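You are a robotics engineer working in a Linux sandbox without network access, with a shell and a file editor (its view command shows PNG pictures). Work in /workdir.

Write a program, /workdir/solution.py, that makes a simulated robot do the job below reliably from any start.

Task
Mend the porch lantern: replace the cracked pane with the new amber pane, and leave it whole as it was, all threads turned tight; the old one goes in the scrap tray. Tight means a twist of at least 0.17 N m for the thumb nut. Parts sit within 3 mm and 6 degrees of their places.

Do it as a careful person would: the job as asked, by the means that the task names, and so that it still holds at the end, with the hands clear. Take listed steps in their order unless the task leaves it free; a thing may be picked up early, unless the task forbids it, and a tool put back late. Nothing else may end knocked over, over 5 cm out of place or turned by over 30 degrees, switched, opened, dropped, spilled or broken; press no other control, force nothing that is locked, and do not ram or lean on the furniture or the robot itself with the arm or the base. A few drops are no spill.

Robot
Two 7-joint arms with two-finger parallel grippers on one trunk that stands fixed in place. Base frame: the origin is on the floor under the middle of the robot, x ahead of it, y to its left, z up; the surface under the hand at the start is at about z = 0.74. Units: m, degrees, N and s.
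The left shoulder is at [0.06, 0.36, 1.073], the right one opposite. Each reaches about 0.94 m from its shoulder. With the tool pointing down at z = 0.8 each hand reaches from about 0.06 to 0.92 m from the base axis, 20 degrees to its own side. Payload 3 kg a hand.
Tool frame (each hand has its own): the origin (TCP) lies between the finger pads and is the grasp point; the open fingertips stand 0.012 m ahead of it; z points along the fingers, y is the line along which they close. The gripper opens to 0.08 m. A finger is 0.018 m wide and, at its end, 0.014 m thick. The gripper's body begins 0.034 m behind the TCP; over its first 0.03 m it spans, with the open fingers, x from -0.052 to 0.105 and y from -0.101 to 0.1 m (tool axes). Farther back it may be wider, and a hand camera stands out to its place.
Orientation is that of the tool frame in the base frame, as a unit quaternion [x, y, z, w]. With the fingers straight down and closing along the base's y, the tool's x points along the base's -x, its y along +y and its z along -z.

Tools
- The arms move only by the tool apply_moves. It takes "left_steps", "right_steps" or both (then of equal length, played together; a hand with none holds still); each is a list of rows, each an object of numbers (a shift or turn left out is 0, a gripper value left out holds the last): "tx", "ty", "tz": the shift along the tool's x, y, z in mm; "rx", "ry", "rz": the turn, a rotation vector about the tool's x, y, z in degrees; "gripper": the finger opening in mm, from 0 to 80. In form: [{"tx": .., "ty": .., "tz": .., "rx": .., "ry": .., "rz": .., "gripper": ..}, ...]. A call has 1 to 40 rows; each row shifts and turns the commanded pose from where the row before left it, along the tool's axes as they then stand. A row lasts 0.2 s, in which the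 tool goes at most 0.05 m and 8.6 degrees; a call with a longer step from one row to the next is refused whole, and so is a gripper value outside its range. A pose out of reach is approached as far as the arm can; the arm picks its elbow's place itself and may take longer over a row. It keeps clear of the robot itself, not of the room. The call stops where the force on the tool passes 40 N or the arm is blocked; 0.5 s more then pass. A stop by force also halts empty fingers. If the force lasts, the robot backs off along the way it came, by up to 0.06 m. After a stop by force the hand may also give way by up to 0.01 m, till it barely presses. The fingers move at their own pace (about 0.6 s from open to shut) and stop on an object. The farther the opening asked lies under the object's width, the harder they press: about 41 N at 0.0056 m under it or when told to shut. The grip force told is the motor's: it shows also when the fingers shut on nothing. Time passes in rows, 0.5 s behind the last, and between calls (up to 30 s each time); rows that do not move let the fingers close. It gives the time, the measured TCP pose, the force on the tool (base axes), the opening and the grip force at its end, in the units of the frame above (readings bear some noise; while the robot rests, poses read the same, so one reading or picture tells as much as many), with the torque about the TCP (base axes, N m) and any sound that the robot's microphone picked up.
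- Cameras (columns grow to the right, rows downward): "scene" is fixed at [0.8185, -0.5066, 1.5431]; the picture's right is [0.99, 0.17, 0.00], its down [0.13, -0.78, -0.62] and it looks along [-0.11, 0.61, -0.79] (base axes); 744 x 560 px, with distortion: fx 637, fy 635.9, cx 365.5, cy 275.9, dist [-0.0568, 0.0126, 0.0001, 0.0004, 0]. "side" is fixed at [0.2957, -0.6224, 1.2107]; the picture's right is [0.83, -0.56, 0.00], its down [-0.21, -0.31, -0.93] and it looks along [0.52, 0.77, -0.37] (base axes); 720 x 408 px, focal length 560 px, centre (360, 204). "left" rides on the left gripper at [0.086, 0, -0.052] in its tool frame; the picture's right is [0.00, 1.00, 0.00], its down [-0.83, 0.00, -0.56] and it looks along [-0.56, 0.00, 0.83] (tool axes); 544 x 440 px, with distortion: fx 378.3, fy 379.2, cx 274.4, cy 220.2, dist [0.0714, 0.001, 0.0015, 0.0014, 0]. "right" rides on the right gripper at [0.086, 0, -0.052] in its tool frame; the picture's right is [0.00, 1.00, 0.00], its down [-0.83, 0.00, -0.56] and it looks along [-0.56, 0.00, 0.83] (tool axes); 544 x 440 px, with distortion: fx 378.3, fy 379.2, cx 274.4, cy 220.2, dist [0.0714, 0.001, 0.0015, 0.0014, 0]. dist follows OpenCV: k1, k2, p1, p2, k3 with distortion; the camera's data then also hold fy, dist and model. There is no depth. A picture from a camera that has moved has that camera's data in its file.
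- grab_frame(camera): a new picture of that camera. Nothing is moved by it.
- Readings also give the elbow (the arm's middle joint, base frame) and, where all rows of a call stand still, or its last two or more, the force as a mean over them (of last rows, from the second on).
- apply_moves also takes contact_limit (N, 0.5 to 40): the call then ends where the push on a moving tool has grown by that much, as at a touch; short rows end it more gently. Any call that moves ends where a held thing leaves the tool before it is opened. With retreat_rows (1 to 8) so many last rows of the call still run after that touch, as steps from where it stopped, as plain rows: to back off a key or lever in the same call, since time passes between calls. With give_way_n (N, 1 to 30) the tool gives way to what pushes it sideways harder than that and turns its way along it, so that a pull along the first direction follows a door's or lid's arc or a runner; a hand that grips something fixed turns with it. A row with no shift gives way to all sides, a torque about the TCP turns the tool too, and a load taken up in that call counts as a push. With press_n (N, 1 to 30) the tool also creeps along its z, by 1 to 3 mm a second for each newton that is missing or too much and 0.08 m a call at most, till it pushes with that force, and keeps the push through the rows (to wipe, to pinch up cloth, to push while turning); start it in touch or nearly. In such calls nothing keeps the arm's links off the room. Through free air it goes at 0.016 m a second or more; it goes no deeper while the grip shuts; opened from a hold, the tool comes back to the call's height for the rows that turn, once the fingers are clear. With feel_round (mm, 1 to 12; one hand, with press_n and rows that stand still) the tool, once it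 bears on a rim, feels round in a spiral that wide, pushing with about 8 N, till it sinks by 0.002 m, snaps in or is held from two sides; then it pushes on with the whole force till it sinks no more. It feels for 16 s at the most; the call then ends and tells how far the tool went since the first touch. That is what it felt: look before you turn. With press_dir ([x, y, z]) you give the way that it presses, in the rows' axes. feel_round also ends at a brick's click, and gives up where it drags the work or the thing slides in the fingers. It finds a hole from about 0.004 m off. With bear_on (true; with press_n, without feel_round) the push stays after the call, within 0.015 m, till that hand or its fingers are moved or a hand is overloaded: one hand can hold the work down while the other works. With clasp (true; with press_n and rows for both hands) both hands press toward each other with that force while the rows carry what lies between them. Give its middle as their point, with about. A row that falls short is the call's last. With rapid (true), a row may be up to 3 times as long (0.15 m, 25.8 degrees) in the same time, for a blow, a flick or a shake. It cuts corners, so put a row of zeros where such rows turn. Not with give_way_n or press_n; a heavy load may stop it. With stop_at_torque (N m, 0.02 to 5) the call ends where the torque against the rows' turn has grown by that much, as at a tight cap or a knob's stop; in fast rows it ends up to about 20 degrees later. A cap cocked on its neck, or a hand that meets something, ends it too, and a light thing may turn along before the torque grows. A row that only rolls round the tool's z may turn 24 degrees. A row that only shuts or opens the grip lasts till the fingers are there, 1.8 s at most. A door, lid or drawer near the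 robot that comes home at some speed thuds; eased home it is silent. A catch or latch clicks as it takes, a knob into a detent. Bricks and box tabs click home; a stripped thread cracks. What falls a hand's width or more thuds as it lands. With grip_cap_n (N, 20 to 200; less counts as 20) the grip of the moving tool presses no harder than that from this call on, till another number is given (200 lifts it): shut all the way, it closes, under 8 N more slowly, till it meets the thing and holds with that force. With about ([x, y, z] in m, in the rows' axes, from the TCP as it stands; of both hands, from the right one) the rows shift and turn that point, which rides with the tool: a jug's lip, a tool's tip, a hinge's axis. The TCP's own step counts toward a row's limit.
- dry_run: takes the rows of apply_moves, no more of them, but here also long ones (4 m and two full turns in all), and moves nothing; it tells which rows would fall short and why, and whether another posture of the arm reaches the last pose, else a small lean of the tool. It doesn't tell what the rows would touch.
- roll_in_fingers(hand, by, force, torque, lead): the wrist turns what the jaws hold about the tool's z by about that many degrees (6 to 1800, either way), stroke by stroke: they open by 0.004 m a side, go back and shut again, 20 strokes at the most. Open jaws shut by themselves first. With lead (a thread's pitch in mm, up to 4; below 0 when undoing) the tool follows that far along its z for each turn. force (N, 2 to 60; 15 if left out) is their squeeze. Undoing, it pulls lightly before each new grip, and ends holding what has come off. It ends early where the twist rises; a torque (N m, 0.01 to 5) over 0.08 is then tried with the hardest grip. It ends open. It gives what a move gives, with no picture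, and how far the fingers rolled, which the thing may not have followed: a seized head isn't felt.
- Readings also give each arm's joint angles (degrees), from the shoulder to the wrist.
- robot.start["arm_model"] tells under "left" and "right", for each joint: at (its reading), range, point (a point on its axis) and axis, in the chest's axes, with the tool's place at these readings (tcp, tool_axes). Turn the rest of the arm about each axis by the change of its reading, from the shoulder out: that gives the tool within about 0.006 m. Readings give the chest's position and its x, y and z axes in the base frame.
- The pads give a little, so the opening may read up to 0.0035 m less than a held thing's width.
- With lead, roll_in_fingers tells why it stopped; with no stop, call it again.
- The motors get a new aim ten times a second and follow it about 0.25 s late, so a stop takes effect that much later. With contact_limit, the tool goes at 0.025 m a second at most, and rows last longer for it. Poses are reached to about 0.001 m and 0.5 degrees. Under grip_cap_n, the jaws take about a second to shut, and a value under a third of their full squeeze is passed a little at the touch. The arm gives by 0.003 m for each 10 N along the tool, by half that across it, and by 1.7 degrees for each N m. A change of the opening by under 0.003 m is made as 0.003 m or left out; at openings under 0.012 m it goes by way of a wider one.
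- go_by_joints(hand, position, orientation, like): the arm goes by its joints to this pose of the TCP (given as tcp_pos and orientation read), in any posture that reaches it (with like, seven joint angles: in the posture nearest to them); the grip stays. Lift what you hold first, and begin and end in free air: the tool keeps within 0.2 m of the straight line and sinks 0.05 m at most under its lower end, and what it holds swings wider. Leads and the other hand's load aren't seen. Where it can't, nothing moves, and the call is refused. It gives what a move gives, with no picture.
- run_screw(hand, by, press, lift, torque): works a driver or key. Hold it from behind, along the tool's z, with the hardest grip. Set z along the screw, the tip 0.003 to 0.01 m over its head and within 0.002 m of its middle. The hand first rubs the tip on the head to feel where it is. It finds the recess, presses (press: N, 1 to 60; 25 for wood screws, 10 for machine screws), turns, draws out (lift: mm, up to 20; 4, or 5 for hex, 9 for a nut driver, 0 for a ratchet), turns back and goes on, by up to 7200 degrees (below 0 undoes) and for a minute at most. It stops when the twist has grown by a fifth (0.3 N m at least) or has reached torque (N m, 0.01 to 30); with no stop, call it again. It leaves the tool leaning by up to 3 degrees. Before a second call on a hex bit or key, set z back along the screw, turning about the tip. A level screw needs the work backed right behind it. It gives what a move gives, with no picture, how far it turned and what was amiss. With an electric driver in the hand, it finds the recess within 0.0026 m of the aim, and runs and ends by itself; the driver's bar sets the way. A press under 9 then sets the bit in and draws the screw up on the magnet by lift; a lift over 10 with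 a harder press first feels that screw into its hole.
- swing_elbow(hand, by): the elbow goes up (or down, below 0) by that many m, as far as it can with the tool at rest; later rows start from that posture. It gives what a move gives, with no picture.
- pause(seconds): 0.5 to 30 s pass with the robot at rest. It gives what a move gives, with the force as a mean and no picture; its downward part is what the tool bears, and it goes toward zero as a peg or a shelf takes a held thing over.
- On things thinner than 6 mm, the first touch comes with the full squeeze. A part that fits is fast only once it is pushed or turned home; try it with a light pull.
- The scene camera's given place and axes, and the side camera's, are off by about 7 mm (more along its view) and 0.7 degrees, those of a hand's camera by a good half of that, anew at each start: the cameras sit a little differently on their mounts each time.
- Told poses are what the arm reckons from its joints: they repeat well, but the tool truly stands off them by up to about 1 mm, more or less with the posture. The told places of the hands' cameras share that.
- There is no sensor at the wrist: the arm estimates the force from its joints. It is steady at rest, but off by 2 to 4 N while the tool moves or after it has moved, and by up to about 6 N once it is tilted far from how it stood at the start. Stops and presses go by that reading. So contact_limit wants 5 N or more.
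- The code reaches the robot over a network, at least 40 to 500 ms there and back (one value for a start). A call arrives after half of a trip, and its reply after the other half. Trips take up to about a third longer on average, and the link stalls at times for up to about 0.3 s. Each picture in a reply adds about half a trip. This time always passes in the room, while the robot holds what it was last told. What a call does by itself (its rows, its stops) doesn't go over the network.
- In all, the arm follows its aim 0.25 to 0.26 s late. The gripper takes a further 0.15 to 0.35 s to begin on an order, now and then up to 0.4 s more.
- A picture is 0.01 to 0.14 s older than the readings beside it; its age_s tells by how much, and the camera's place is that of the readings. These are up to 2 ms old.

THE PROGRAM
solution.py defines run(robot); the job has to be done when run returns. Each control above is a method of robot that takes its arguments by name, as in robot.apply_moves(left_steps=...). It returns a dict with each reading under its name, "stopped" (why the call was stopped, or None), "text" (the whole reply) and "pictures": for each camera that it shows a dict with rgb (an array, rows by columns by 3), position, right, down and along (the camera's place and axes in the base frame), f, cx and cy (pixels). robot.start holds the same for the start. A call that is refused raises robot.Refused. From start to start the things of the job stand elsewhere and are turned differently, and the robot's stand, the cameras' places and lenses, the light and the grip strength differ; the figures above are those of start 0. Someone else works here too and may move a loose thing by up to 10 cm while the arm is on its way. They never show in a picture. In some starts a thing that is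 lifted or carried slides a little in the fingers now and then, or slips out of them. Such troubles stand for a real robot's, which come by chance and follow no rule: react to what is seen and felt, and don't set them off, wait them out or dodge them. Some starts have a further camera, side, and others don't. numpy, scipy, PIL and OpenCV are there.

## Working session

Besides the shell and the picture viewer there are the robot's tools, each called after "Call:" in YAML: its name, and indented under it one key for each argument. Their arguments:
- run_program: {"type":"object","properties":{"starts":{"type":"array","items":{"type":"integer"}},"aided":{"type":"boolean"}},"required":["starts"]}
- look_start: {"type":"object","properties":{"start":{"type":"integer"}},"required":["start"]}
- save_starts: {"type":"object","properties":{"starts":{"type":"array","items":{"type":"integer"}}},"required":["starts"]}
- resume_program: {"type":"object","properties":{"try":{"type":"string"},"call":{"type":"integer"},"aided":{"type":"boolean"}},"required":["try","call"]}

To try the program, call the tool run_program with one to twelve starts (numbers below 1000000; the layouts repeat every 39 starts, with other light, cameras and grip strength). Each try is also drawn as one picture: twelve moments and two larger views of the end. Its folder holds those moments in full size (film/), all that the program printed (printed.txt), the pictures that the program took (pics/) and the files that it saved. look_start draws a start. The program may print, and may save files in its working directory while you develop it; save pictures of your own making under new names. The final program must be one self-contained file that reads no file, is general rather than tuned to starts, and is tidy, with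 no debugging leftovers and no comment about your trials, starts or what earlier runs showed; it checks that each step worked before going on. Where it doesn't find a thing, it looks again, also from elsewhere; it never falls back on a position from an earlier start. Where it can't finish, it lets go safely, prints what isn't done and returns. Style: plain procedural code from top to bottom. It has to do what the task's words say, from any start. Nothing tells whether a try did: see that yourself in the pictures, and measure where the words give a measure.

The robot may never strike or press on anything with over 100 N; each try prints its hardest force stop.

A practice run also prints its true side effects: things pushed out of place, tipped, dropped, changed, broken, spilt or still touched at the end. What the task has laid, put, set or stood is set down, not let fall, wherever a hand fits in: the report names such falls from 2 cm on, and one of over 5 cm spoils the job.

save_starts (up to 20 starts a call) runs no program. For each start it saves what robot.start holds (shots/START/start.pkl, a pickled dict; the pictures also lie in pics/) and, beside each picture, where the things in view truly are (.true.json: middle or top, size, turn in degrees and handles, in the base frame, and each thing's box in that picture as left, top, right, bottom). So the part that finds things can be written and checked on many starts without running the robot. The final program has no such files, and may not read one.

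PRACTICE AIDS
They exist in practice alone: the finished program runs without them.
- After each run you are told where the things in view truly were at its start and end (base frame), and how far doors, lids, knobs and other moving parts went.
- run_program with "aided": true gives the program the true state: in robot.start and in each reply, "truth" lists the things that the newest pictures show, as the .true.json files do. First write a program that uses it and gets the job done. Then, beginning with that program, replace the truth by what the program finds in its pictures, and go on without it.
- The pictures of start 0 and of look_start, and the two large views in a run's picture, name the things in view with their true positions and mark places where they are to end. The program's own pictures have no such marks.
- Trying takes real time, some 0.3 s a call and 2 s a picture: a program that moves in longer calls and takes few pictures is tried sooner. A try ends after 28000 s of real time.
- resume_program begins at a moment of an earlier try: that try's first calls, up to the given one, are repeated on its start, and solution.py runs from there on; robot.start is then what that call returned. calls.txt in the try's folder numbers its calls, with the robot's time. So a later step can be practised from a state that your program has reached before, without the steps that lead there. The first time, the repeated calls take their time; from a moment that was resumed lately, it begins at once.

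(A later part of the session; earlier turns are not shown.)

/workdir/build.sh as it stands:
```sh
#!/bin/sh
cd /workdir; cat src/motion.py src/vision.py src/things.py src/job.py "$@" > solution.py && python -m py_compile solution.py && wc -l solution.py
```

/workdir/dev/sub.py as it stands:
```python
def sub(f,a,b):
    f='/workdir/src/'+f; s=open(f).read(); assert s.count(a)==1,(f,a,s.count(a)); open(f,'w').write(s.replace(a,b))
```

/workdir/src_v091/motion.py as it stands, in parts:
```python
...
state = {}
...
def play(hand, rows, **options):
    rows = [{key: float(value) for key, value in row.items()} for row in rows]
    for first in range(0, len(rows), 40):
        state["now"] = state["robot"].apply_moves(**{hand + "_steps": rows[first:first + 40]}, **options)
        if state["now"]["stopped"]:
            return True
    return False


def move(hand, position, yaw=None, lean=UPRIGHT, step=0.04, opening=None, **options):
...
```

```bash
cd /workdir && cat src/vision.py src/things.py
```

```text
# Cameras

def mounted(view, mount):
    """The view with its camera shifted and turned by the error of its mount."""
    position, axes = view["told"]
    return dict(view, position=position + axes @ mount[:3], axes=axes @ rotation(mount[3:]))


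def developed(shot, mount):
    """A hand camera's picture above the fingers, white-balanced and smoothed; the mount may be None if unknown."""
    rgb = shot["rgb"][:330].astype(np.float32)
    grey = np.ptp(rgb, axis=2) < 0.22 * rgb.max(axis=2)
    cast = rgb[grey].mean(axis=0) if grey.mean() > 0.05 else np.ones(3, np.float32)
    axes = Rotation.from_matrix(np.column_stack([shot["right"], shot["down"], shot["along"]])).as_matrix()
    lens = np.array([[shot["f"], 0, shot["cx"]], [0, shot.get("fy", shot["f"]), shot["cy"]], [0, 0, 1]])
    view = {"rgb": cv2.GaussianBlur(rgb * (cast.mean() / cast), (0, 0), 0.7), "lens": lens,
            "dist": np.array(shot.get("dist", np.zeros(5)), float), "told": (np.array(shot["position"]), axes),
            "slack": 0.006 if mount is None else 0.0}
    return mounted(view, np.zeros(6) if mount is None else mount)


def project(view, points):
    local = (points - view["position"]) @ view["axes"]
    x, y = np.moveaxis(local[..., :2] / np.maximum(local[..., 2:], 0.001), -1, 0)
    k1, k2, p1, p2, k3 = view["dist"]
    r2 = np.minimum(x * x + y * y, 2.0)
    swell = 1 + r2 * (k1 + r2 * (k2 + r2 * k3))
    bent = [x * swell + 2 * p1 * x * y + p2 * (r2 + 2 * x * x), y * swell + p1 * (r2 + 2 * y * y) + 2 * p2 * x * y]
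    return np.stack(bent, axis=-1) * np.diag(view["lens"])[:2] + view["lens"][:2, 2]


def ray(view, pixel):
    flat = cv2.undistortPoints(np.array([[pixel]], float), view["lens"], view["dist"]).ravel()
    return view["axes"] @ np.append(flat, 1.0)


def on_level(view, pixel, z):
    way = ray(view, pixel)
    return view["position"] + way * (z - view["position"][2]) / way[2]


def sample(view, pixels):
    """Colours at a 2-d array of pixels, NaN outside the picture."""
    return cv2.remap(view["rgb"], pixels.astype(np.float32), None, cv2.INTER_LINEAR, borderValue=(np.nan,) * 3)


def patch(view, middle, first, second, half, cell):
    """The picture as it falls on a rectangle in the room, and that rectangle's points."""
    a, b = (np.arange(-round(size / cell), round(size / cell) + 1) * cell for size in half)
    points = middle + a[:, None, None] * np.asarray(first) + b[None, :, None] * np.asarray(second)
    return sample(view, project(view, points)), points


def tint(rgb):
    """Warmth (0 for grey, 1 for no blue) and hue (0 for red, 1 for yellow)."""
    red, green, blue = np.moveaxis(np.nan_to_num(rgb), -1, 0)
    return (red - blue) / np.maximum(np.maximum(red, green), 30), (green - blue) / np.maximum(red - blue, 1)


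# Outlines: rows of a point, the edge's direction, and 1, -1 or 0 for more, less or any glow on its left

GLOW = np.array([1.0, 0.2, -0.6], np.float32)


def polygon(corners, z, shade, spacing=0.004):
    rows = []
    for start, end in zip(np.array(corners), np.roll(corners, -1, axis=0)):
        length = np.linalg.norm(end - start)
        count = max(round(length / spacing), 1)
        rows += [[*start + (end - start) * (k + 0.5) / count, z, *(end - start) / length, 0, shade] for k in range(count)]
    return np.array(rows)


def box(length, width, z, shade, middle=(0, 0), spacing=0.004):
    corners = np.array([[-1, -1], [1, -1], [1, 1], [-1, 1]]) * (length / 2, width / 2) + middle
    return polygon(corners, z, shade, spacing)


def circle(radius, z, shade, count=24):
    return np.array([[*radius * heading(a)[:2], z, *heading(a + 90), shade] for a in np.arange(count) * 360 / count])


def placed(outline, pose):
    axes = axes_of(pose)
    return np.column_stack([outline[:, :3] @ axes.T + pose[:3], outline[:, 3:6] @ axes.T, outline[:, 6]])


def edges(view, outline, reach):
    """For each outline point: the strongest edge nearby, its normal, whether there is one, and whether it is in view."""
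    pixels = project(view, outline[:, :3])
    along = project(view, outline[:, :3] + 0.0005 * outline[:, 3:6]) - pixels
    along /= np.linalg.norm(along, axis=1, keepdims=True) + 1e-9
    across = along[:, ::-1] * (1, -1)
    steps = np.arange(-2 * reach - 2, 2 * reach + 3) / 2
    line = pixels[:, None] + steps[:, None] * across[:, None]
    profile = np.mean([sample(view, line + k * along[:, None]) for k in (-1.5, 0, 1.5)], axis=0)
    shown = np.isfinite(profile).all(axis=(1, 2))
    slope, steps, shade = np.nan_to_num(profile[:, 4:] - profile[:, :-4]), steps[2:-2], outline[:, 6:]
    strength = np.where(shade == 0, np.sqrt((slope ** 2).mean(axis=2)), shade * (slope @ GLOW))
    before, peak, after = strength[:, :-2], strength[:, 1:-1], strength[:, 2:]
    merit = np.where((peak >= before) & (peak > after) & (peak > 2.5), np.sqrt(np.abs(peak)), 0)
    best = np.arange(len(outline)), np.argmax(merit * np.exp(-(steps[1:-1] / reach) ** 2), axis=1)
    bend = np.minimum(before[best] - 2 * peak[best] + after[best], -1e-6)
    offset = steps[1:-1][best[1]] + np.clip((before[best] - after[best]) / bend / 4, -0.5, 0.5)
    return pixels + offset[:, None] * across, across, shown & (merit[best] > 0), shown


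def misses(view, outline, marks):
    pixels, across, found, _ = marks
    return ((project(view, outline[:, :3]) - pixels) * across).sum(axis=1) * found


def fit(view, outline, pose, slack):
    """The pose laid on the picture's edges, and the share of the outline that they bear out."""
    level, scale = pose[2], np.append([0.001] * 3, np.ones(len(pose) - 3))
    for reach in (6, 3, 2):
        marks = edges(view, placed(outline, pose), reach)

        def cost(change):
            trial = pose + change * scale
            miss = misses(view, placed(outline, trial), marks)
            return np.concatenate([miss / np.sqrt(1 + (3 * miss / reach) ** 2), [(trial[2] - level) / slack], 0.03 * change])

        pose = pose + least_squares(cost, np.zeros(len(pose)), max_nfev=15).x * scale
    close = marks[2] & (np.abs(misses(view, placed(outline, pose), marks)) < 1.0)
    return pose, close.sum() / max(marks[3].sum(), 0.6 * len(outline))


def candidates(view, outline, guess, reach, swing, count, cell=0.002):
    """The poses within reach and swing of the guess at which the outline best matches the picture's edges."""
    size, rim = int(reach / cell) + 1, int(np.linalg.norm(outline[:, :2], axis=1).max() / cell) + 2
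    slopes, fields = {}, {}
    for z in set(outline[:, 2]):
        flat = patch(view, guess[:3] + z * UP, (1, 0, 0), (0, 1, 0), [(size + rim) * cell] * 2, cell / 2)[0]
        flat = cv2.GaussianBlur(flat, (5, 5), 1.0)
        slopes[z] = [np.nan_to_num(slope[::2, ::2]) for slope in np.gradient(flat, axis=(0, 1))]
    yaws = guess[3] + np.arange(-swing, swing + 1, 2.0)
    scores = np.zeros((len(yaws), 2 * size + 1, 2 * size + 1), np.float32)
    for score, yaw in zip(scores, yaws):
        for z, (x, y, _, dx, dy, _, shade) in zip(outline[::2, 2], placed(outline[::2], np.array([0, 0, 0, yaw]))):
            key = z, round(np.degrees(np.arctan2(dy, dx)) / 15) % 24, shade
            if key not in fields:
                cos, sin, _ = heading(key[1] * 15).astype(np.float32)
                across, along = cos * slopes[z][1] - sin * slopes[z][0], cos * slopes[z][0] + sin * slopes[z][1]
                along = np.abs(along).mean(axis=2)
                across = np.maximum(shade * (across @ GLOW), 0) if shade else np.abs(across).mean(axis=2)
                fields[key] = np.maximum(across - along, 0) / (across + along + 1.5)
            row, column = rim + round(x / cell), rim + round(y / cell)
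            score += fields[key][row:row + 2 * size + 1, column:column + 2 * size + 1]
    poses = []
    for _ in range(count):
        layer, row, column = np.unravel_index(np.argmax(scores), scores.shape)
        poses.append(np.array([guess[0] + (row - size) * cell, guess[1] + (column - size) * cell, guess[2], yaws[layer]]))
        scores[max(layer - 4, 0):layer + 5, max(row - 2, 0):row + 3, max(column - 2, 0):column + 3] = 0
    return poses


def match(view, outline, guess, reach, swing, slack=0.0002):
    """The best fit near the guess; slack is how unsure its height is."""
    levels = np.arange(-int(slack / 0.003), int(slack / 0.003) + 1) * 0.006
    fits = [fit(view, outline, pose, slack) for level in levels
            for pose in candidates(view, outline, guess + (0, 0, level, 0), reach, swing, 4)]
    return max(fits, key=lambda found: found[1])


def solve_mount(views, outline, poses):
    """The error of the camera's mount that brings several views of the standing lantern into accord."""
    scale = np.array([0.003, 0.003, 0.006, 0.35, 0.35, 0.35, 0.001, 0.001, 1.0])
    values = np.append(np.zeros(6), np.mean(poses, axis=0)[[0, 1, 3]])
    for spread in (20.0, 1.0, 0.6):
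        marks = [edges(view, placed(outline, pose), 2) for view, pose in zip(views, poses)]

        def cost(change):
            trial = values + change * scale
            shape = placed(outline, np.insert(trial[6:], 2, POST_TOP))
            miss = np.concatenate([misses(mounted(view, trial[:6]), shape, mark) for view, mark in zip(views, marks)])
            return np.concatenate([miss / np.sqrt(1 + (miss / spread) ** 2), 1.5 * (trial / scale)[:6]])

        values = values + least_squares(cost, np.zeros(9)).x * scale
        views, poses = [mounted(view, values[:6]) for view in views], [np.insert(values[6:], 2, POST_TOP)] * len(views)
    return values[:6], poses[0]


# The things of the job, as the cameras see them

SEARCH = 0.16  # how far round a guess a thing is looked for
CRACKED = 0.02  # the share of dark lines from which a pane counts as cracked
WARMTHS = 0.36, 0.56  # these part a pane from the table, and from wood
STUDS = np.array([[-SIDE, SIDE], [SIDE, -SIDE]])
ROOF = np.vstack([box(ROOF_W, ROOF_W, 0.003, 0), circle(0.036, 0.004, 0, 32), circle(0.017, 0.047, 0)])
UPTURNED = np.array([[0, 0, 0.0465, 0, 0, 137.7], [0, 0, 0.0492, 0, 106, 106]])  # the roof on its knob and an edge or corner
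ROOF_WITH_NUTS = np.vstack([ROOF] + [placed(circle(0.01185, 0.018, 1), at(stud, 0, 0)) for stud in STUDS])
ROOF_WITH_HOLES = np.vstack([ROOF] + [placed(circle(0.0045, 0.004, 0, 12), at(stud, 0, 0)) for stud in STUDS])
NUT, UPTURNED_NUT = (np.vstack([circle(0.01185, z, 1, 36), circle(0.0034, 0, -1, 12)]) for z in (0, -0.005))
PANE_TOP = np.vstack([box(PANE_W, PANE_T, 0, 1)] + [box(PANE_W, PANE_T, 0, 1, spacing=1)[1::2]] * 3)
WALL = np.vstack([box(PANE_W, PANE_T, -0.001, 1, (0, SIDE), 0.006), box(0.018, 0.018, 0, 0, (SIDE, SIDE), 0.002)])
FRAME = np.vstack([placed(WALL, at((0, 0), 0, yaw)) for yaw in (0, 90, 180, 270)])
TRAY_RIM = np.vstack([box(0.154, 0.123, 0.025, -1), box(0.16, 0.13, 0.025, 1)])
TRAY = np.vstack([TRAY_RIM, box(0.15, 0.119, 0.004, 1)])
STAND = box(0.11, 0.06, 0.03, 0, spacing=0.003)
FLAT_PANE = box(PANE_H, PANE_W, PANE_T / 2, 1)
WALL_HULL = np.vstack([box(0.016, 0.1, z, 0, (SIDE, 0)) for z in (0, SEAT - POST_TOP)])
CORNERS = np.array([[-1, -1, 0], [1, -1, 0], [1, 1, 0], [-1, 1, 0]]) * (PANE_W / 2, PANE_H / 2, 0)
PANE_RIM = np.linspace(CORNERS, np.roll(CORNERS, -1, axis=0), 6, endpoint=False).reshape(-1, 3)


def ring(view, middle, radius):
    """The colours in view on a level circle."""
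    points = middle + radius * np.array([[heading(angle) for angle in range(0, 360, 15)]])
    colours = sample(view, project(view, points))[0]
    return colours[np.isfinite(colours[:, 0])]


def warm_share(colours):
    return np.mean(tint(colours)[0] > 0.28) if colours.size else 0.5


def see_roof(view, guess, slack=0.0002):
    """The roof's pose, turned so that its holes lie at STUDS and as near to the guess as that allows."""
    pose, share = match(view, ROOF, guess, SEARCH, 45, max(slack, view["slack"]))
    if share < 0.6 or warm_share(ring(view, pose[:3] + 0.004 * UP, 0.044)) > 0.4:
        return None
    marks = np.ones(2)
    for quarter in (0, 1):
        for hole in STUDS:
            middle = pose[:3] + turn(pose[3] + 90 * quarter) @ at(hole, 0.004)
            spot, around = ring(view, middle, 0.0028), ring(view, middle, 0.015)
            if len(spot) and len(around):
                marks[quarter] = max(marks[quarter], np.abs(spot - np.median(around, axis=0)).mean())
    return at(pose, pose[2], wrap(pose[3] + 90 * (marks[1] > 2.5 * marks[0] + 2), guess[3], 180))


def see_askew_roof(view, guess):
    """The pose and tilt of a roof that lies with its knob up, whether level or not."""
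    tilts = [(0, 0)] + [angle * heading(way)[:2] for angle in (9, 20) for way in range(0, 360, 60)]
    starts = [np.append(pose, tilt) for pose in candidates(view, ROOF, guess[:4], SEARCH, 45, 3) for tilt in tilts]
    pose = max((fit(view, ROOF, start, 0.02) for start in starts), key=lambda found: found[1])[0]
    pose, share = fit(view, ROOF, pose, 0.02)
    return pose if share > 0.7 and warm_share(ring(view, pose[:3] + 0.004 * UP, 0.044)) < 0.4 else None


def see_upturned_roof(view, guess):
    """The pose and tilt of a roof that lies upside down on the table."""
    rim, found = box(ROOF_W, ROOF_W, 0.002, 0), []
    for posture in UPTURNED:
        outline = placed(rim, posture)
        outline[:, 2] = np.round(outline[:, 2] / 0.004) * 0.004
        for start in candidates(view, outline, at(guess, TABLE, 0), SEARCH, 180, 12):
            pose, share = fit(view, rim, fit(view, rim, np.append(start, (0, 0)) + posture, 0.002)[0], 0.002)
            face = sample(view, project(view, placed(box(0.06, 0.1, 0, 0), pose)[None, :, :3])).mean(axis=2)
            sight = (pose[:3] - view["position"]) / np.linalg.norm(pose[:3] - view["position"])
            plain, dark = face.std() < 0.2 * face.mean(), face.mean() < 0.75 * np.percentile(view["rgb"], 75)
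            if share > 0.85 and plain and dark and sight @ axes_of(pose)[:, 2] > 0.2 and 130 < np.hypot(*pose[4:]) < 156:
                found.append((share, pose))
    return max(found, key=lambda pair: pair[0], default=(0, None))[1]


def see_loose_roof(view, guess, slack=0.0002):
    """The roof's pose, which goes on with its tilt unless it lies level."""
    roof = see_roof(view, guess[:4], slack)
    if roof is None or np.hypot(*fit(view, ROOF, np.append(roof, (0, 0)), 0.02)[0][4:]) > 3:
        roof = see_askew_roof(view, guess)
    return see_upturned_roof(view, guess) if roof is None and guess[2] < POST_TOP else roof


def see_held_roof(view, guess):
    """The pose of the roof in the fingers, which may have slid down from the guess."""
    fits = [fit(view, ROOF_WITH_HOLES, guess - (0, 0, slide, 0), 0.002) for slide in np.arange(5) * 0.002]
    pose, share = fit(view, ROOF_WITH_HOLES, max(fits, key=lambda found: found[1])[0], 0.002)
    return pose if share > 0.42 else None


def see_frame(view, guess):
    """The pose of the open lantern's top."""
    pose, share = match(view, FRAME, guess, SEARCH, 44)
    return pose if share > 0.45 else None


def see_tray(view, guess):
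    pose, share = match(view, TRAY, guess, SEARCH, 90)
    return pose if share > 0.4 and warm_share(ring(view, pose[:3] + 0.025 * UP, 0.059)) < 0.45 else None


def see_pane_top(view, guesses):
    top, share = max((fit(view, PANE_TOP, guess, 0.0002) for guess in guesses), key=lambda found: found[1])
    strip = patch(view, top[:3], heading(top[3]), UP, (0.035, 0), 0.002)[0]
    return top if share > 0.45 and warm_share(strip[np.isfinite(strip[..., 0])]) > 0.7 else None


def see_new_pane(view, guess):
    """The pose of the top edge of the pane in its stand, and then the pane's lean."""
    found = []
    for stand in candidates(view, STAND, at(guess, TABLE, guess[3]), SEARCH, 90, 16):
        stand, share = fit(view, STAND, stand, 0.0002)
        across = heading(stand[3] + 90)
        guesses = [at(stand[:3] + off * across, TABLE + 0.127, stand[3]) for off in np.arange(-2, 3) * 0.006]
        top = see_pane_top(view, guesses) if share > 0.6 else None
        if top is not None:
            along, aside, _ = (top - stand)[:3] @ turn(stand[3])
            lean = np.degrees(aside / PANE_H)
            face = patch(view, top[:3] - 0.02 * UP, heading(top[3]), UP, (0.035, 0), 0.002)[0]
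            warmth, hue = np.median(tint(face), axis=(1, 2))
            if abs(along) < 0.005 and abs(lean) < 7.5 and warmth > 0.435 and hue > 0.43:
                found.append((share + warmth, np.append(top, lean)))
    return max(found, key=lambda pair: pair[0], default=(0, None))[1]


def see_nut(view, guess, slack=0.0002):
    """The pose of an upright nut's top."""
    pose, share = match(view, NUT, guess, 0.008, 0, slack)
    upright = share > max(0.6, match(view, UPTURNED_NUT, guess, 0.008, 0, slack)[1])
    return pose if upright and warm_share(ring(view, pose[:3], 0.008)) > 0.75 else None


def blobs(view, mask, z):
    """Middle, width, length and lengthwise direction of each compact patch of the mask, were it at that height."""
    mask = cv2.morphologyEx(mask.astype(np.uint8), cv2.MORPH_OPEN, np.ones((3, 3)))
    found = []
    for rim in cv2.findContours(mask, cv2.RETR_EXTERNAL, cv2.CHAIN_APPROX_NONE)[0]:
        hull = cv2.moments(cv2.convexHull(rim))
        whole = rim.min() > 0 and (rim.max(axis=0) < np.flip(mask.shape) - 1).all()
        if whole and hull["m00"] > 15 and cv2.contourArea(rim) > 0.75 * hull["m00"]:
            centre = np.array([hull["m10"], hull["m01"]]) / hull["m00"]
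            slant = np.degrees(np.arctan2(2 * hull["mu11"], hull["mu20"] - hull["mu02"])) / 2
            middle, further = on_level(view, centre, z), on_level(view, centre + heading(slant)[:2], z)
            pixel = (middle - view["position"]) @ view["axes"][:, 2] / view["lens"][0, 0]
            found.append((middle, *(np.sort(cv2.minAreaRect(rim)[1]) + 1) * pixel, heading(bearing(middle, further))))
    return found


def see_stud(view, guess):
    """The top of a bare stud that stands out of the roof."""
    for middle, width, length, _ in blobs(view, tint(view["rgb"])[0] > 0.28, (ROOF_TOP + STUD_TOP) / 2):
        if apart(middle, guess) < 0.005 and 0.004 < width < 0.009 and length < 0.015:
            return at(middle, STUD_TOP)
    return None


def see_nuts_on(view, level):
    """The middles of the nuts that lie on that level, flat or on their rims, singly or touching each other."""
    warmth, hue = tint(view["rgb"])
    nuts = []
    for middle, width, length, along in blobs(view, (warmth > 0.33) & (hue > 0.59), level + 0.009):
        parts = [middle] if length < 0.036 else [middle + end * (length / 2 - 0.012) * along for end in (-1, 1)]
        sized = (0.0125 if length < 0.036 else 0.02) < width < 0.032 and 0.021 < length < 0.058
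        if sized and all(warm_share(ring(view, part, 0.021)) < 0.55 for part in parts):
            nuts += parts
    return nuts


def see_cracks(view, middle, across, along, warmth=0.5):
    """The share of dark lines in the pane that lies in those directions, or None if there is no pane."""
    face = patch(view, middle, across, along, (0.022, 0.025), 0.0005)[0]
    glow = face @ GLOW
    if not np.isfinite(glow).all() or np.mean(tint(face)[0] > warmth) < 0.6:
        return None
    return np.mean(glow < 0.85 * cv2.GaussianBlur(glow, (0, 0), 10))


def fit_pane(view, rim, stray):
    """The middle and rotation vector of a pane with those pixels on its rim, and the share of them that bear it out.

    The stray tells how far each pixel of the picture is from where a pane can be.
    """
    sight = cv2.undistortPoints(rim[:, None], view["lens"], view["dist"])

    def cost(pose):
        points = pose[:3] + PANE_RIM @ rotation(pose[3:]).T
        local = (points[:4] - view["position"]) @ view["axes"]
        corners = local[:, :2] / local[:, 2:]
        sides = np.roll(corners, -1, axis=0) - corners
        inside = ((sight - corners) * sides[:, ::-1] * (1, -1)).sum(axis=2) / np.linalg.norm(sides, axis=1)
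        outside = map_coordinates(stray, project(view, points).T[::-1], order=1)
        height = points[:, 2].min() - TABLE - PANE_T / 2
        return np.concatenate([(inside * np.sign(inside.sum())).min(axis=1) * view["lens"][0, 0], 2 * outside, [1000 * height] * 6])

    middle = on_level(view, rim.mean(axis=0), TABLE + 0.03)
    best = min((least_squares(cost, np.append(middle, start), x_scale=[0.001] * 3 + [1] * 3, loss="soft_l1", max_nfev=30)
                for start in Rotation.random(30, random_state=0).as_rotvec(degrees=True)), key=lambda result: result.cost)
    return best.x, np.mean(np.abs(best.fun) < 2.5)


def see_loose_panes(view, walls, least):
    """The middles and rotation vectors of what may be panes of at least that warmth, other than the lantern's walls."""
    hidden = np.zeros(view["rgb"].shape[:2], np.uint8)
    for wall in walls:
        cv2.fillConvexPoly(hidden, cv2.convexHull(project(view, placed(WALL_HULL, wall)[:, :3]).astype(np.int32)), 1)
    hidden[[0, -1]] = hidden[:, [0, -1]] = 1
    warmth, hue = tint(view["rgb"])
    amber = (warmth > least) & (hue > 0.4) & (warmth * view["rgb"][..., 0] > 0.5 * np.median(view["rgb"]))
    amber = cv2.morphologyEx(amber.astype(np.uint8), cv2.MORPH_CLOSE, np.ones((5, 5)))
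    amber = cv2.morphologyEx(amber, cv2.MORPH_OPEN, np.ones((5, 5)))
    stray, unsure = cv2.distanceTransform(1 - (amber | hidden), cv2.DIST_L2, 5), cv2.dilate(hidden, np.ones((5, 5)))
    count, labels = cv2.connectedComponents(amber & ~hidden)
    panes = []
    for blob in (labels == label for label in range(1, count)):
        if 1500 < blob.sum() < 50000 and np.median(warmth[blob]) > 0.455 and np.median(hue[blob]) > 0.48:
            rim = cv2.findContours(blob.astype(np.uint8), cv2.RETR_EXTERNAL, cv2.CHAIN_APPROX_NONE)[0][0][:, 0]
            rim = rim[unsure[rim[:, 1], rim[:, 0]] == 0]
            if len(rim) > 130:
                panes.append(fit_pane(view, rim[::len(rim) // 65].astype(float), stray))
    return [pane for pane, share in panes if share > 0.85]


def see_flat_pane(view, guess):
    """The pose of a pane that lies flat on the table, with the yaw along its length."""
    pose, share = match(view, FLAT_PANE, at(guess, TABLE, 0), 0.08, 90)
    return pose if share > 0.7 and warm_share(ring(view, pose[:3], 0.035)) > 0.7 else None


def see_table_edge(view, guess):
    """Where the table ends on the right."""
    strip, points = patch(view, guess, heading(90), heading(0), (0.08, 0.1), 0.001)
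    change = np.abs(np.gradient(np.median(strip, axis=1), axis=0)).sum(axis=1)
    return points[np.argmax(np.nan_to_num(change)), 0, 1]


def see_pane_tip(view, position, axes):
    """The line of sight, in the tool's frame, to the lower corner of the pane in the fingers."""
    near_edge = position + np.array([[PANE_W / 2, 0, 0.04], [PANE_W / 2, 0, 0.18]]) @ axes.T
    (column, row), (top_column, top_row) = project(view, near_edge)
    rows = np.arange(row, max(top_row, 1), -0.25)
    columns = np.interp(rows, (top_row, row), (top_column, column))[:, None] + np.arange(-16, 16.1, 0.25)
    strip = sample(view, np.dstack([columns, np.broadcast_to(rows[:, None], columns.shape)]))
    chroma = strip[..., 0] - strip[..., 2]
    peak = np.median(chroma[:40].max(axis=1))
    labels = cv2.connectedComponents((chroma > peak / 2).astype(np.uint8))[1]
    pane = labels == labels[0, np.argmax(chroma[0])]
    last = np.flatnonzero(pane.any(axis=1))[-1]
    end = slice(last - 24, last - 7)
    if peak < 30 or not 24 < last < len(rows) - 1 or not 4 < pane[end].sum(axis=1).mean() / 4 < 11:
        return None
    tip = columns[end][pane[end]].mean(), rows[last] - 1.5  # blur shortens the thin edge
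    return (view["position"] - position) @ axes, ray(view, tip) @ axes


def see_clearance(view, middle):
    """Points of the table round the middle, and how far each lies from anything but bare table."""
    flat, points = patch(view, at(middle, TABLE), (1, 0, 0), (0, 1, 0), (0.3, 0.3), 0.002)
    light = cv2.GaussianBlur(np.log(flat.mean(axis=2) + 15), (5, 5), 1.0)
    bare = (np.hypot(*np.gradient(light)) < 0.04) & (np.abs(tint(flat)[0]) < 0.2)
    return points, cv2.distanceTransform(np.pad(bare, 1).astype(np.uint8), cv2.DIST_L2, 5)[1:-1, 1:-1] * 0.002
```

```bash
cd /workdir && ./build.sh && python - <<'E'
import ast,re,collections
s=open('solution.py').read()
t=ast.parse(s)
names=collections.Counter(n.id for n in ast.walk(t) if isinstance(n,ast.Name) and isinstance(n.ctx,ast.Load))
defs=[n.name for n in t.body if isinstance(n,ast.FunctionDef)]
print('unused funcs',[d for d in defs if not names[d]])
consts=[x.id for n in t.body if isinstance(n,ast.Assign) for tg in n.targets for x in ast.walk(tg) if isinstance(x,ast.Name)]
print('unused consts',[c for c in consts if not names[c]])
for f in t.body:
    if isinstance(f,ast.FunctionDef):
        st={n.id for n in ast.walk(f) if isinstance(n,ast.Name) and isinstance(n.ctx,ast.Store)}|{a.arg for n in ast.walk(f) if isinstance(n,ast.arguments) for a in n.args}
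        ld={n.id for n in ast.walk(f) if isinstance(n,ast.Name) and isinstance(n.ctx,ast.Load)}
        u=st-ld-{'_'}
        if u: print(f.name,u)
print('max len',max(len(l) for l in s.split('\n')), sum(len(l)>130 for l in s.split('\n')))
print([l for l in s.split('\n') if re.search(r'truth|pickle|open\(|print\(',l)])
E
python -m pyflakes solution.py 2>&1 | head
```

```text
1656 solution.py
unused funcs ['run']
unused consts []
candidates {'score'}
turn_roof_over {'view'}
max len 132 1
['        print("The lantern is mended.")', '        print(f"Stopped, as {trouble}. Not done:", ", ".join(step.__name__.replace("_", " ") for step in steps))']
python3.13: No module named pyflakes
```

Call:
run_program:
  starts: [200,201,202,203,204,205,206,207,208,209,210,211]
  aided: false

```text
start 200: the program ran to its end; ended at 1259 s after 716 calls; force stops 0; side effects: none; picture: runs/095_start200/film.png
truly, at the start (base frame, m): amber pane middle [0.755, 0.154, 0.807], turned 2.0 degrees; amber pane middle [0.678, -0.001, 0.817], turned 0.0 degrees; amber pane middle [0.678, 0.091, 0.817], turned -180.0 degrees; lantern roof middle [0.678, 0.045, 0.905], turned -90.0 degrees; thumb nut middle [0.632, 0.091, 0.889], turned -90.0 degrees; thumb nut middle [0.724, -0.001, 0.889], turned -90.0 degrees; cracked pane middle [0.632, 0.045, 0.817], turned -90.0 degrees; scrap tray top [0.708, -0.19, 0.744], turned -90.0 degrees; scrap tray middle [0.708, -0.19, 0.752], turned -90.0 degrees; lantern frame middle [0.678, 0.045, 0.815], turned -90.0 degrees; lantern leaflet middle [0.931, -0.068, 0.873], turned -90.0 degrees; pine blank middle [0.698, 0.333, 0.749], turned 0.0 degrees; aluminum fence middle [0.698, 0.417, 0.766], turned 0.0 degrees
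truly, at the end (base frame, m): amber pane middle [0.631, 0.045, 0.817], turned 90.0 degrees; amber pane middle [0.677, 0.092, 0.817], turned -180.0 degrees; lantern roof middle [0.677, 0.045, 0.905], turned -90.0 degrees; thumb nut middle [0.631, 0.091, 0.889], turned 114.0 degrees; thumb nut middle [0.723, -0.001, 0.889], turned 96.0 degrees; cracked pane middle [0.725, -0.19, 0.745], turned 90.0 degrees; scrap tray top [0.708, -0.19, 0.744], turned -90.0 degrees; star knob middle [0.57, 0.545, 0.752], turned 90.0 degrees
The lantern is mended.

start 201: the program ran to its end; ended at 1440 s after 763 calls; force stops 0; side effects: none; picture: runs/095_start201/film.png
truly, at the start (base frame, m): amber pane middle [0.831, 0.263, 0.807], turned 2.0 degrees; amber pane middle [0.778, 0.049, 0.817], turned 0.0 degrees; amber pane middle [0.778, 0.141, 0.817], turned -180.0 degrees; lantern roof middle [0.778, 0.095, 0.905], turned -90.0 degrees; thumb nut middle [0.732, 0.141, 0.889], turned -90.0 degrees; thumb nut middle [0.824, 0.049, 0.889], turned -90.0 degrees; cracked pane middle [0.732, 0.095, 0.817], turned -90.0 degrees; scrap tray top [0.808, -0.14, 0.744], turned -90.0 degrees; lantern frame middle [0.778, 0.095, 0.815], turned -90.0 degrees; pine blank middle [0.798, 0.383, 0.749], turned 0.0 degrees; pane stand middle [0.83, 0.266, 0.755], turned 2.0 degrees; aluminum fence middle [0.798, 0.467, 0.766], turned 0.0 degrees; stop peg middle [0.758, 0.518, 0.767], turned -90.0 degrees
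truly, at the end (base frame, m): amber pane middle [0.733, 0.094, 0.817], turned 90.0 degrees; amber pane middle [0.779, 0.048, 0.817], turned 1.0 degrees; lantern roof middle [0.779, 0.095, 0.905], turned -90.0 degrees; thumb nut middle [0.732, 0.14, 0.889], turned 80.0 degrees; thumb nut middle [0.825, 0.049, 0.889], turned 63.0 degrees; cracked pane middle [0.825, -0.14, 0.745], turned 90.0 degrees; scrap tray top [0.808, -0.14, 0.744], turned -90.0 degrees; star knob middle [0.67, 0.595, 0.752], turned 90.0 degrees
The lantern is mended.

start 202: the program ran to its end; ended at 1627 s after 804 calls; force stops 0; side effects: none; picture: runs/095_start202/film.png
truly, at the start (base frame, m): amber pane middle [0.766, 0.242, 0.807], turned 3.0 degrees; amber pane middle [0.678, -0.001, 0.817], turned 0.0 degrees; amber pane middle [0.678, 0.091, 0.817], turned -180.0 degrees; lantern roof middle [0.678, 0.045, 0.905], turned -90.0 degrees; thumb nut middle [0.632, 0.091, 0.889], turned -90.0 degrees; thumb nut middle [0.724, -0.001, 0.889], turned -90.0 degrees; cracked pane middle [0.632, 0.045, 0.817], turned -90.0 degrees; scrap tray top [0.708, -0.19, 0.744], turned -90.0 degrees; scrap tray middle [0.708, -0.19, 0.752], turned -90.0 degrees; lantern frame middle [0.678, 0.045, 0.815], turned -90.0 degrees; pine blank middle [0.698, 0.333, 0.749], turned 0.0 degrees; lantern leaflet middle [0.917, -0.053, 0.873], turned -86.0 degrees; aluminum fence middle [0.698, 0.417, 0.766], turned 0.0 degrees
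truly, at the end (base frame, m): amber pane middle [0.632, 0.044, 0.817], turned 91.0 degrees; lantern roof middle [0.678, 0.044, 0.905], turned -90.0 degrees; thumb nut middle [0.631, 0.09, 0.889], turned 79.0 degrees; thumb nut middle [0.724, -0.001, 0.889], turned 92.0 degrees; cracked pane middle [0.725, -0.19, 0.745], turned 90.0 degrees; scrap tray top [0.708, -0.19, 0.744], turned -90.0 degrees
The lantern is mended.

start 203: the program ran to its end; ended at 1525 s after 740 calls; force stops 0; side effects: none; picture: runs/095_start203/film.png
truly, at the start (base frame, m): amber pane middle [0.652, 0.191, 0.807], turned -16.0 degrees; amber pane middle [0.678, -0.051, 0.817], turned 0.0 degrees; amber pane middle [0.678, 0.041, 0.817], turned -180.0 degrees; lantern roof middle [0.678, -0.005, 0.905], turned -90.0 degrees; thumb nut middle [0.632, 0.041, 0.889], turned -90.0 degrees; thumb nut middle [0.724, -0.051, 0.889], turned -90.0 degrees; cracked pane middle [0.632, -0.005, 0.817], turned -90.0 degrees; scrap tray top [0.708, -0.24, 0.744], turned -90.0 degrees; pane stand middle [0.653, 0.194, 0.755], turned -16.0 degrees; scrap tray middle [0.708, -0.24, 0.752], turned -90.0 degrees; lantern frame middle [0.678, -0.005, 0.815], turned -90.0 degrees; pine blank middle [0.698, 0.283, 0.749], turned 0.0 degrees
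truly, at the end (base frame, m): amber pane middle [0.632, -0.007, 0.817], turned 90.0 degrees; amber pane middle [0.679, -0.053, 0.817], turned 0.0 degrees; amber pane middle [0.678, 0.04, 0.817], turned -180.0 degrees; lantern roof middle [0.678, -0.006, 0.905], turned -90.0 degrees; thumb nut middle [0.632, 0.039, 0.889], turned 79.0 degrees; thumb nut middle [0.725, -0.052, 0.889], turned 85.0 degrees; cracked pane middle [0.725, -0.242, 0.745], turned 90.0 degrees; scrap tray top [0.708, -0.24, 0.744], turned -90.0 degrees; star knob middle [0.57, 0.495, 0.752], turned 90.0 degrees
The lantern is mended.

start 204: the program ran to its end; ended at 2064 s after 971 calls; force stops 0; side effects: none; picture: runs/095_start204/film.png
truly, at the start (base frame, m): amber pane middle [0.727, 0.179, 0.807], turned 26.0 degrees; amber pane middle [0.678, -0.001, 0.817], turned 0.0 degrees; amber pane middle [0.678, 0.091, 0.817], turned -180.0 degrees; lantern roof middle [0.678, 0.045, 0.905], turned -90.0 degrees; thumb nut middle [0.632, 0.091, 0.889], turned -90.0 degrees; thumb nut middle [0.724, -0.001, 0.889], turned -90.0 degrees; cracked pane middle [0.632, 0.045, 0.817], turned -90.0 degrees; scrap tray top [0.708, -0.19, 0.744], turned -90.0 degrees; scrap tray middle [0.708, -0.19, 0.752], turned -90.0 degrees; lantern frame middle [0.678, 0.045, 0.815], turned -90.0 degrees; pane stand middle [0.726, 0.182, 0.755], turned 26.0 degrees; pine blank middle [0.698, 0.333, 0.749], turned 0.0 degrees; aluminum fence middle [0.698, 0.417, 0.766], turned 0.0 degrees
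truly, at the end (base frame, m): amber pane middle [0.632, 0.045, 0.817], turned -90.0 degrees; amber pane middle [0.678, 0.091, 0.817], turned 180.0 degrees; lantern roof middle [0.678, 0.044, 0.905], turned -90.0 degrees; thumb nut middle [0.632, 0.091, 0.889], turned 76.0 degrees; thumb nut middle [0.724, -0.001, 0.889], turned -126.0 degrees; cracked pane middle [0.725, -0.192, 0.745], turned 90.0 degrees; scrap tray top [0.708, -0.19, 0.744], turned -90.0 degrees
The lantern is mended.

start 205: the program ran to its end; ended at 1353 s after 722 calls; force stops 0; side effects: none; picture: runs/095_start205/film.png
truly, at the start (base frame, m): amber pane middle [0.828, 0.26, 0.807], turned 1.0 degrees; amber pane middle [0.778, 0.049, 0.817], turned 0.0 degrees; amber pane middle [0.778, 0.141, 0.817], turned -180.0 degrees; lantern roof middle [0.778, 0.095, 0.905], turned -90.0 degrees; thumb nut middle [0.732, 0.141, 0.889], turned -90.0 degrees; thumb nut middle [0.824, 0.049, 0.889], turned -90.0 degrees; cracked pane middle [0.732, 0.095, 0.817], turned -90.0 degrees; scrap tray top [0.808, -0.14, 0.744], turned -90.0 degrees; scrap tray middle [0.808, -0.14, 0.752], turned -90.0 degrees
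truly, at the end (base frame, m): amber pane middle [0.732, 0.094, 0.817], turned 90.0 degrees; amber pane middle [0.778, 0.048, 0.817], turned 0.0 degrees; lantern roof middle [0.778, 0.094, 0.905], turned -90.0 degrees; thumb nut middle [0.732, 0.141, 0.889], turned 80.0 degrees; thumb nut middle [0.824, 0.048, 0.889], turned 36.0 degrees; cracked pane middle [0.825, -0.14, 0.745], turned 90.0 degrees; scrap tray top [0.808, -0.14, 0.744], turned -90.0 degrees; star knob middle [0.67, 0.595, 0.752], turned 90.0 degrees
The lantern is mended.

start 206: the program ran to its end; ended at 1298 s after 707 calls; force stops 0; side effects: none; picture: runs/095_start206/film.png
truly, at the start (base frame, m): amber pane middle [0.801, 0.171, 0.807], turned -28.0 degrees; amber pane middle [0.678, -0.001, 0.817], turned 0.0 degrees; amber pane middle [0.678, 0.091, 0.817], turned -180.0 degrees; lantern roof middle [0.678, 0.045, 0.905], turned -90.0 degrees; thumb nut middle [0.632, 0.091, 0.889], turned -90.0 degrees; thumb nut middle [0.724, -0.001, 0.889], turned -90.0 degrees; cracked pane middle [0.632, 0.045, 0.817], turned -90.0 degrees; scrap tray top [0.708, -0.19, 0.744], turned -90.0 degrees; scrap tray middle [0.708, -0.19, 0.752], turned -90.0 degrees
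truly, at the end (base frame, m): amber pane middle [0.631, 0.045, 0.817], turned 90.0 degrees; amber pane middle [0.678, -0.001, 0.817], turned 1.0 degrees; lantern roof middle [0.678, 0.046, 0.905], turned -90.0 degrees; thumb nut middle [0.631, 0.091, 0.889], turned 80.0 degrees; thumb nut middle [0.724, 0.0, 0.889], turned 80.0 degrees; cracked pane middle [0.725, -0.193, 0.745], turned 90.0 degrees; scrap tray top [0.708, -0.19, 0.744], turned -90.0 degrees; star knob middle [0.57, 0.545, 0.752], turned 90.0 degrees; stop peg middle [0.658, 0.468, 0.767], turned -90.0 degrees
The lantern is mended.

start 207: the program ran to its end; ended at 1238 s after 716 calls; force stops 0; side effects: none; picture: runs/095_start207/film.png
truly, at the start (base frame, m): amber pane middle [0.712, 0.105, 0.807], turned -2.0 degrees; amber pane middle [0.728, -0.101, 0.817], turned 0.0 degrees; amber pane middle [0.728, -0.009, 0.817], turned -180.0 degrees; lantern roof middle [0.728, -0.055, 0.905], turned -90.0 degrees; thumb nut middle [0.682, -0.009, 0.889], turned -90.0 degrees; thumb nut middle [0.774, -0.101, 0.889], turned -90.0 degrees; cracked pane middle [0.682, -0.055, 0.817], turned -90.0 degrees; scrap tray top [0.758, -0.29, 0.744], turned -90.0 degrees; pane stand middle [0.712, 0.108, 0.755], turned -2.0 degrees; scrap tray middle [0.758, -0.29, 0.752], turned -90.0 degrees; pine blank middle [0.748, 0.233, 0.749], turned 0.0 degrees; aluminum fence middle [0.748, 0.317, 0.766], turned 0.0 degrees; stop peg middle [0.708, 0.368, 0.767], turned -90.0 degrees
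truly, at the end (base frame, m): amber pane middle [0.682, -0.055, 0.817], turned 89.0 degrees; amber pane middle [0.727, -0.101, 0.817], turned -1.0 degrees; amber pane middle [0.729, -0.009, 0.817], turned 179.0 degrees; lantern roof middle [0.728, -0.055, 0.905], turned -91.0 degrees; thumb nut middle [0.682, -0.009, 0.889], turned 101.0 degrees; thumb nut middle [0.773, -0.102, 0.889], turned 70.0 degrees; cracked pane middle [0.775, -0.291, 0.745], turned 90.0 degrees; scrap tray top [0.758, -0.29, 0.744], turned -90.0 degrees; star knob middle [0.62, 0.445, 0.752], turned 90.0 degrees
The lantern is mended.

start 208: the program ran to its end; ended at 1389 s after 724 calls; force stops 0; side effects: none; picture: runs/095_start208/film.png
truly, at the start (base frame, m): amber pane middle [0.677, 0.178, 0.807], turned -28.0 degrees; amber pane middle [0.728, -0.001, 0.817], turned 0.0 degrees; amber pane middle [0.728, 0.091, 0.817], turned -180.0 degrees; lantern roof middle [0.728, 0.045, 0.905], turned -90.0 degrees; thumb nut middle [0.682, 0.091, 0.889], turned -90.0 degrees; thumb nut middle [0.774, -0.001, 0.889], turned -90.0 degrees; cracked pane middle [0.682, 0.045, 0.817], turned -90.0 degrees; scrap tray top [0.758, -0.19, 0.744], turned -90.0 degrees; scrap tray middle [0.758, -0.19, 0.752], turned -90.0 degrees; lantern frame middle [0.728, 0.045, 0.815], turned -90.0 degrees; pane stand middle [0.678, 0.181, 0.755], turned -28.0 degrees; aluminum fence middle [0.748, 0.417, 0.766], turned 0.0 degrees; pine blank middle [0.748, 0.333, 0.749], turned 0.0 degrees; stop peg middle [0.708, 0.468, 0.767], turned -90.0 degrees; peg holder middle [0.748, 0.44, 0.75], turned -90.0 degrees
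truly, at the end (base frame, m): amber pane middle [0.682, 0.045, 0.817], turned 90.0 degrees; amber pane middle [0.728, 0.092, 0.817], turned -180.0 degrees; lantern roof middle [0.728, 0.045, 0.905], turned -90.0 degrees; thumb nut middle [0.774, 0.0, 0.889], turned 127.0 degrees; thumb nut middle [0.682, 0.091, 0.889], turned 86.0 degrees; cracked pane middle [0.775, -0.189, 0.745], turned 90.0 degrees; scrap tray top [0.758, -0.19, 0.744], turned -90.0 degrees
The lantern is mended.

start 209: the program ran to its end; ended at 1339 s after 729 calls; force stops 0; side effects: none; picture: runs/095_start209/film.png
truly, at the start (base frame, m): amber pane middle [0.754, 0.197, 0.807], turned 10.0 degrees; amber pane middle [0.678, -0.001, 0.817], turned 0.0 degrees; amber pane middle [0.678, 0.091, 0.817], turned -180.0 degrees; lantern roof middle [0.678, 0.045, 0.905], turned -90.0 degrees; thumb nut middle [0.632, 0.091, 0.889], turned -90.0 degrees; thumb nut middle [0.724, -0.001, 0.889], turned -90.0 degrees; cracked pane middle [0.632, 0.045, 0.817], turned -90.0 degrees; scrap tray top [0.708, -0.19, 0.744], turned -90.0 degrees; lantern frame middle [0.678, 0.045, 0.815], turned -90.0 degrees; pane stand middle [0.754, 0.2, 0.755], turned 10.0 degrees; pine blank middle [0.698, 0.333, 0.749], turned 0.0 degrees; aluminum fence middle [0.698, 0.417, 0.766], turned 0.0 degrees; scrap tray middle [0.708, -0.19, 0.752], turned -90.0 degrees
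truly, at the end (base frame, m): amber pane middle [0.632, 0.045, 0.817], turned 90.0 degrees; lantern roof middle [0.679, 0.045, 0.905], turned -90.0 degrees; thumb nut middle [0.633, 0.091, 0.889], turned 89.0 degrees; thumb nut middle [0.725, -0.001, 0.889], turned 40.0 degrees; cracked pane middle [0.726, -0.191, 0.745], turned 90.0 degrees; star knob middle [0.57, 0.545, 0.752], turned 90.0 degrees
The lantern is mended.

start 210: the program ran to its end; ended at 1313 s after 680 calls; force stops 0; side effects: none; picture: runs/095_start210/film.png
truly, at the start (base frame, m): amber pane middle [0.677, 0.212, 0.807], turned -2.0 degrees; amber pane middle [0.678, -0.001, 0.817], turned 0.0 degrees; amber pane middle [0.678, 0.091, 0.817], turned -180.0 degrees; lantern roof middle [0.678, 0.045, 0.905], turned -90.0 degrees; thumb nut middle [0.632, 0.091, 0.889], turned -90.0 degrees; thumb nut middle [0.724, -0.001, 0.889], turned -90.0 degrees; cracked pane middle [0.632, 0.045, 0.817], turned -90.0 degrees; scrap tray top [0.708, -0.19, 0.744], turned -90.0 degrees; scrap tray middle [0.708, -0.19, 0.752], turned -90.0 degrees; pane stand middle [0.678, 0.215, 0.755], turned -2.0 degrees; aluminum fence middle [0.698, 0.417, 0.766], turned 0.0 degrees; pine blank middle [0.698, 0.333, 0.749], turned 0.0 degrees
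truly, at the end (base frame, m): amber pane middle [0.633, 0.046, 0.817], turned 89.0 degrees; amber pane middle [0.679, 0.092, 0.817], turned 179.0 degrees; lantern roof middle [0.679, 0.045, 0.905], turned -91.0 degrees; thumb nut middle [0.634, 0.092, 0.889], turned 88.0 degrees; thumb nut middle [0.724, -0.001, 0.889], turned 33.0 degrees; cracked pane middle [0.725, -0.191, 0.745], turned 90.0 degrees; scrap tray top [0.708, -0.19, 0.744], turned -90.0 degrees; stop peg middle [0.658, 0.468, 0.767], turned -90.0 degrees
The lantern is mended.

start 211: the program ran to its end; ended at 1230 s after 687 calls; force stops 0; side effects: none; picture: runs/095_start211/film.png
truly, at the start (base frame, m): amber pane middle [0.594, 0.219, 0.807], turned 4.0 degrees; amber pane middle [0.678, -0.001, 0.817], turned 0.0 degrees; amber pane middle [0.724, 0.045, 0.817], turned 90.0 degrees; amber pane middle [0.678, 0.091, 0.817], turned -180.0 degrees; lantern roof middle [0.678, 0.045, 0.905], turned -90.0 degrees; thumb nut middle [0.632, 0.091, 0.889], turned -90.0 degrees; thumb nut middle [0.724, -0.001, 0.889], turned -90.0 degrees; cracked pane middle [0.632, 0.045, 0.817], turned -90.0 degrees; scrap tray top [0.708, -0.19, 0.744], turned -90.0 degrees; scrap tray middle [0.708, -0.19, 0.752], turned -90.0 degrees; pane stand middle [0.593, 0.222, 0.755], turned 4.0 degrees; pine blank middle [0.698, 0.333, 0.749], turned 0.0 degrees
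truly, at the end (base frame, m): amber pane middle [0.631, 0.045, 0.817], turned 90.0 degrees; amber pane middle [0.724, 0.045, 0.817], turned 90.0 degrees; amber pane middle [0.677, 0.091, 0.817], turned 180.0 degrees; lantern roof middle [0.678, 0.045, 0.905], turned -90.0 degrees; thumb nut middle [0.631, 0.091, 0.889], turned 69.0 degrees; thumb nut middle [0.723, -0.001, 0.889], turned 87.0 degrees; cracked pane middle [0.726, -0.19, 0.745], turned 90.0 degrees; scrap tray top [0.709, -0.19, 0.744], turned -90.0 degrees
The lantern is mended.
```

```bash
cd /workdir && ls runs/095_start204 && sed -n 1,6p runs/095_start204/calls.txt | cut -c1-260 && grep -c . runs/095_start204/calls.txt && cat runs/095_start204/printed.txt && grep -h -i -E "stop|left the|sound|thud" runs/095_start204/calls.txt | head -8 | cut -c1-260
```

```text
calls.txt
film
film.png
pics
printed.txt
solution.py
1 2.4 s apply_moves
2 5.2 s apply_moves
3 9.1 s apply_moves
4 9.5 s grab_frame
5 15.2 s apply_moves
6 15.6 s grab_frame
971
The lantern is mended.
```

View /workdir/runs/095_start204/film.png

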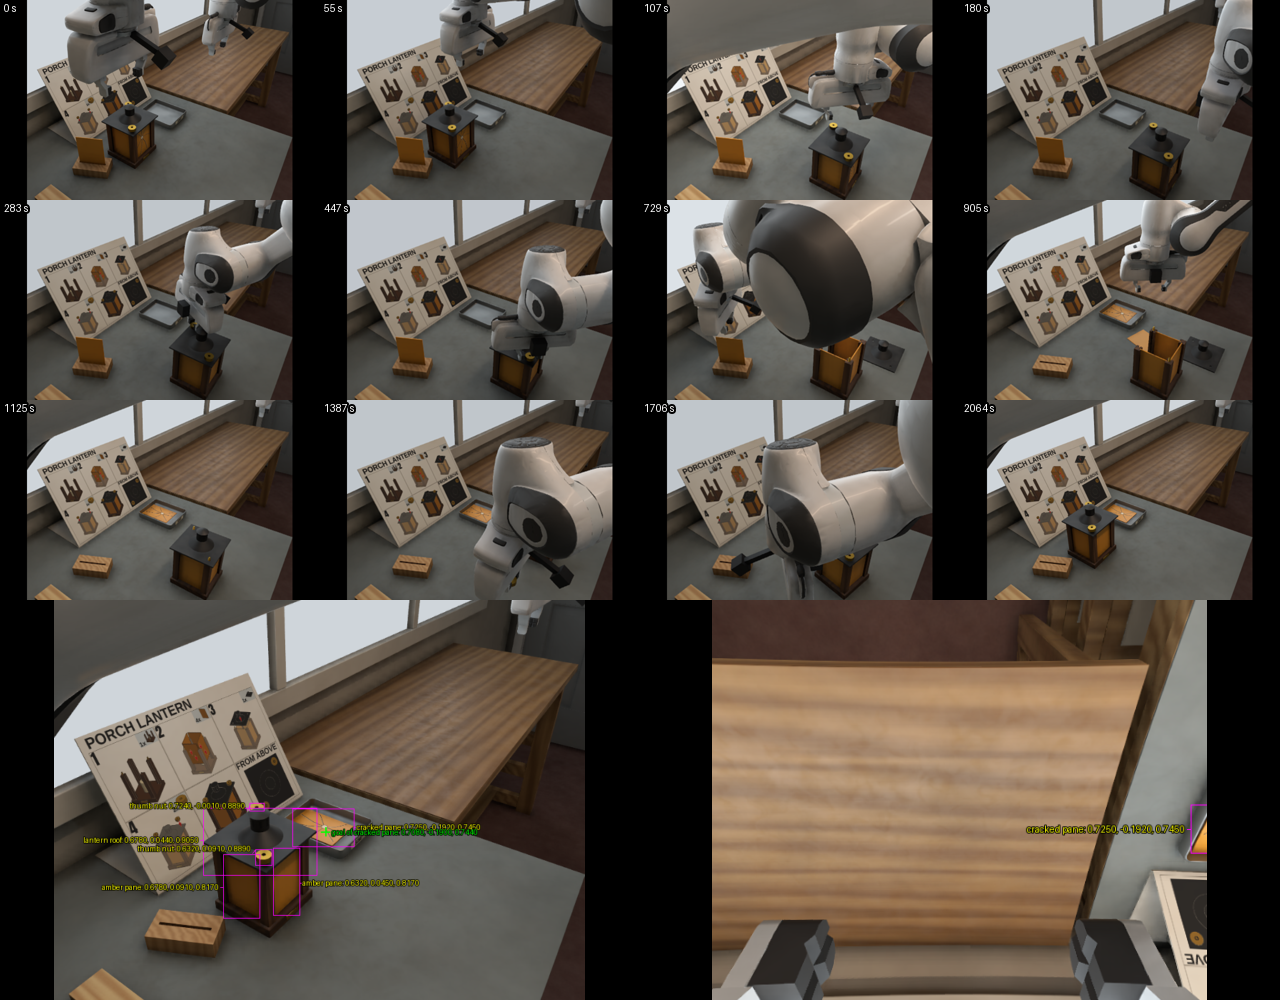

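```bash
cd /workdir && cp -r src src_v095 && grep -h "left the tool" runs/084_*/log.txt | head -2 && python - <<'E'
exec(open('dev/sub.py').read())
sub('motion.py','''        if state["now"]["stopped"]:
            return True
''','''        if state["now"]["stopped"]:
            if "left the tool" in state["now"]["stopped"]:
                print(f"A part has slipped out of the {hand} hand.")
            return True
''')
E
./build.sh dev/wrap.py; df -h /workdir | tail -1; du -sh runs
```

```text
  ! t505 l [0.4934 0.1728 0.8203] y-0 w0.0 the held thing left the tool; the commanded pose is 
  ! t474 l [0.5505 0.2706 0.9614] y2 w0.0 the held thing left the tool; the commanded pose is 
1721 solution.py
/dev/vda        252G   20G   62G  24% /
18G	runs
```

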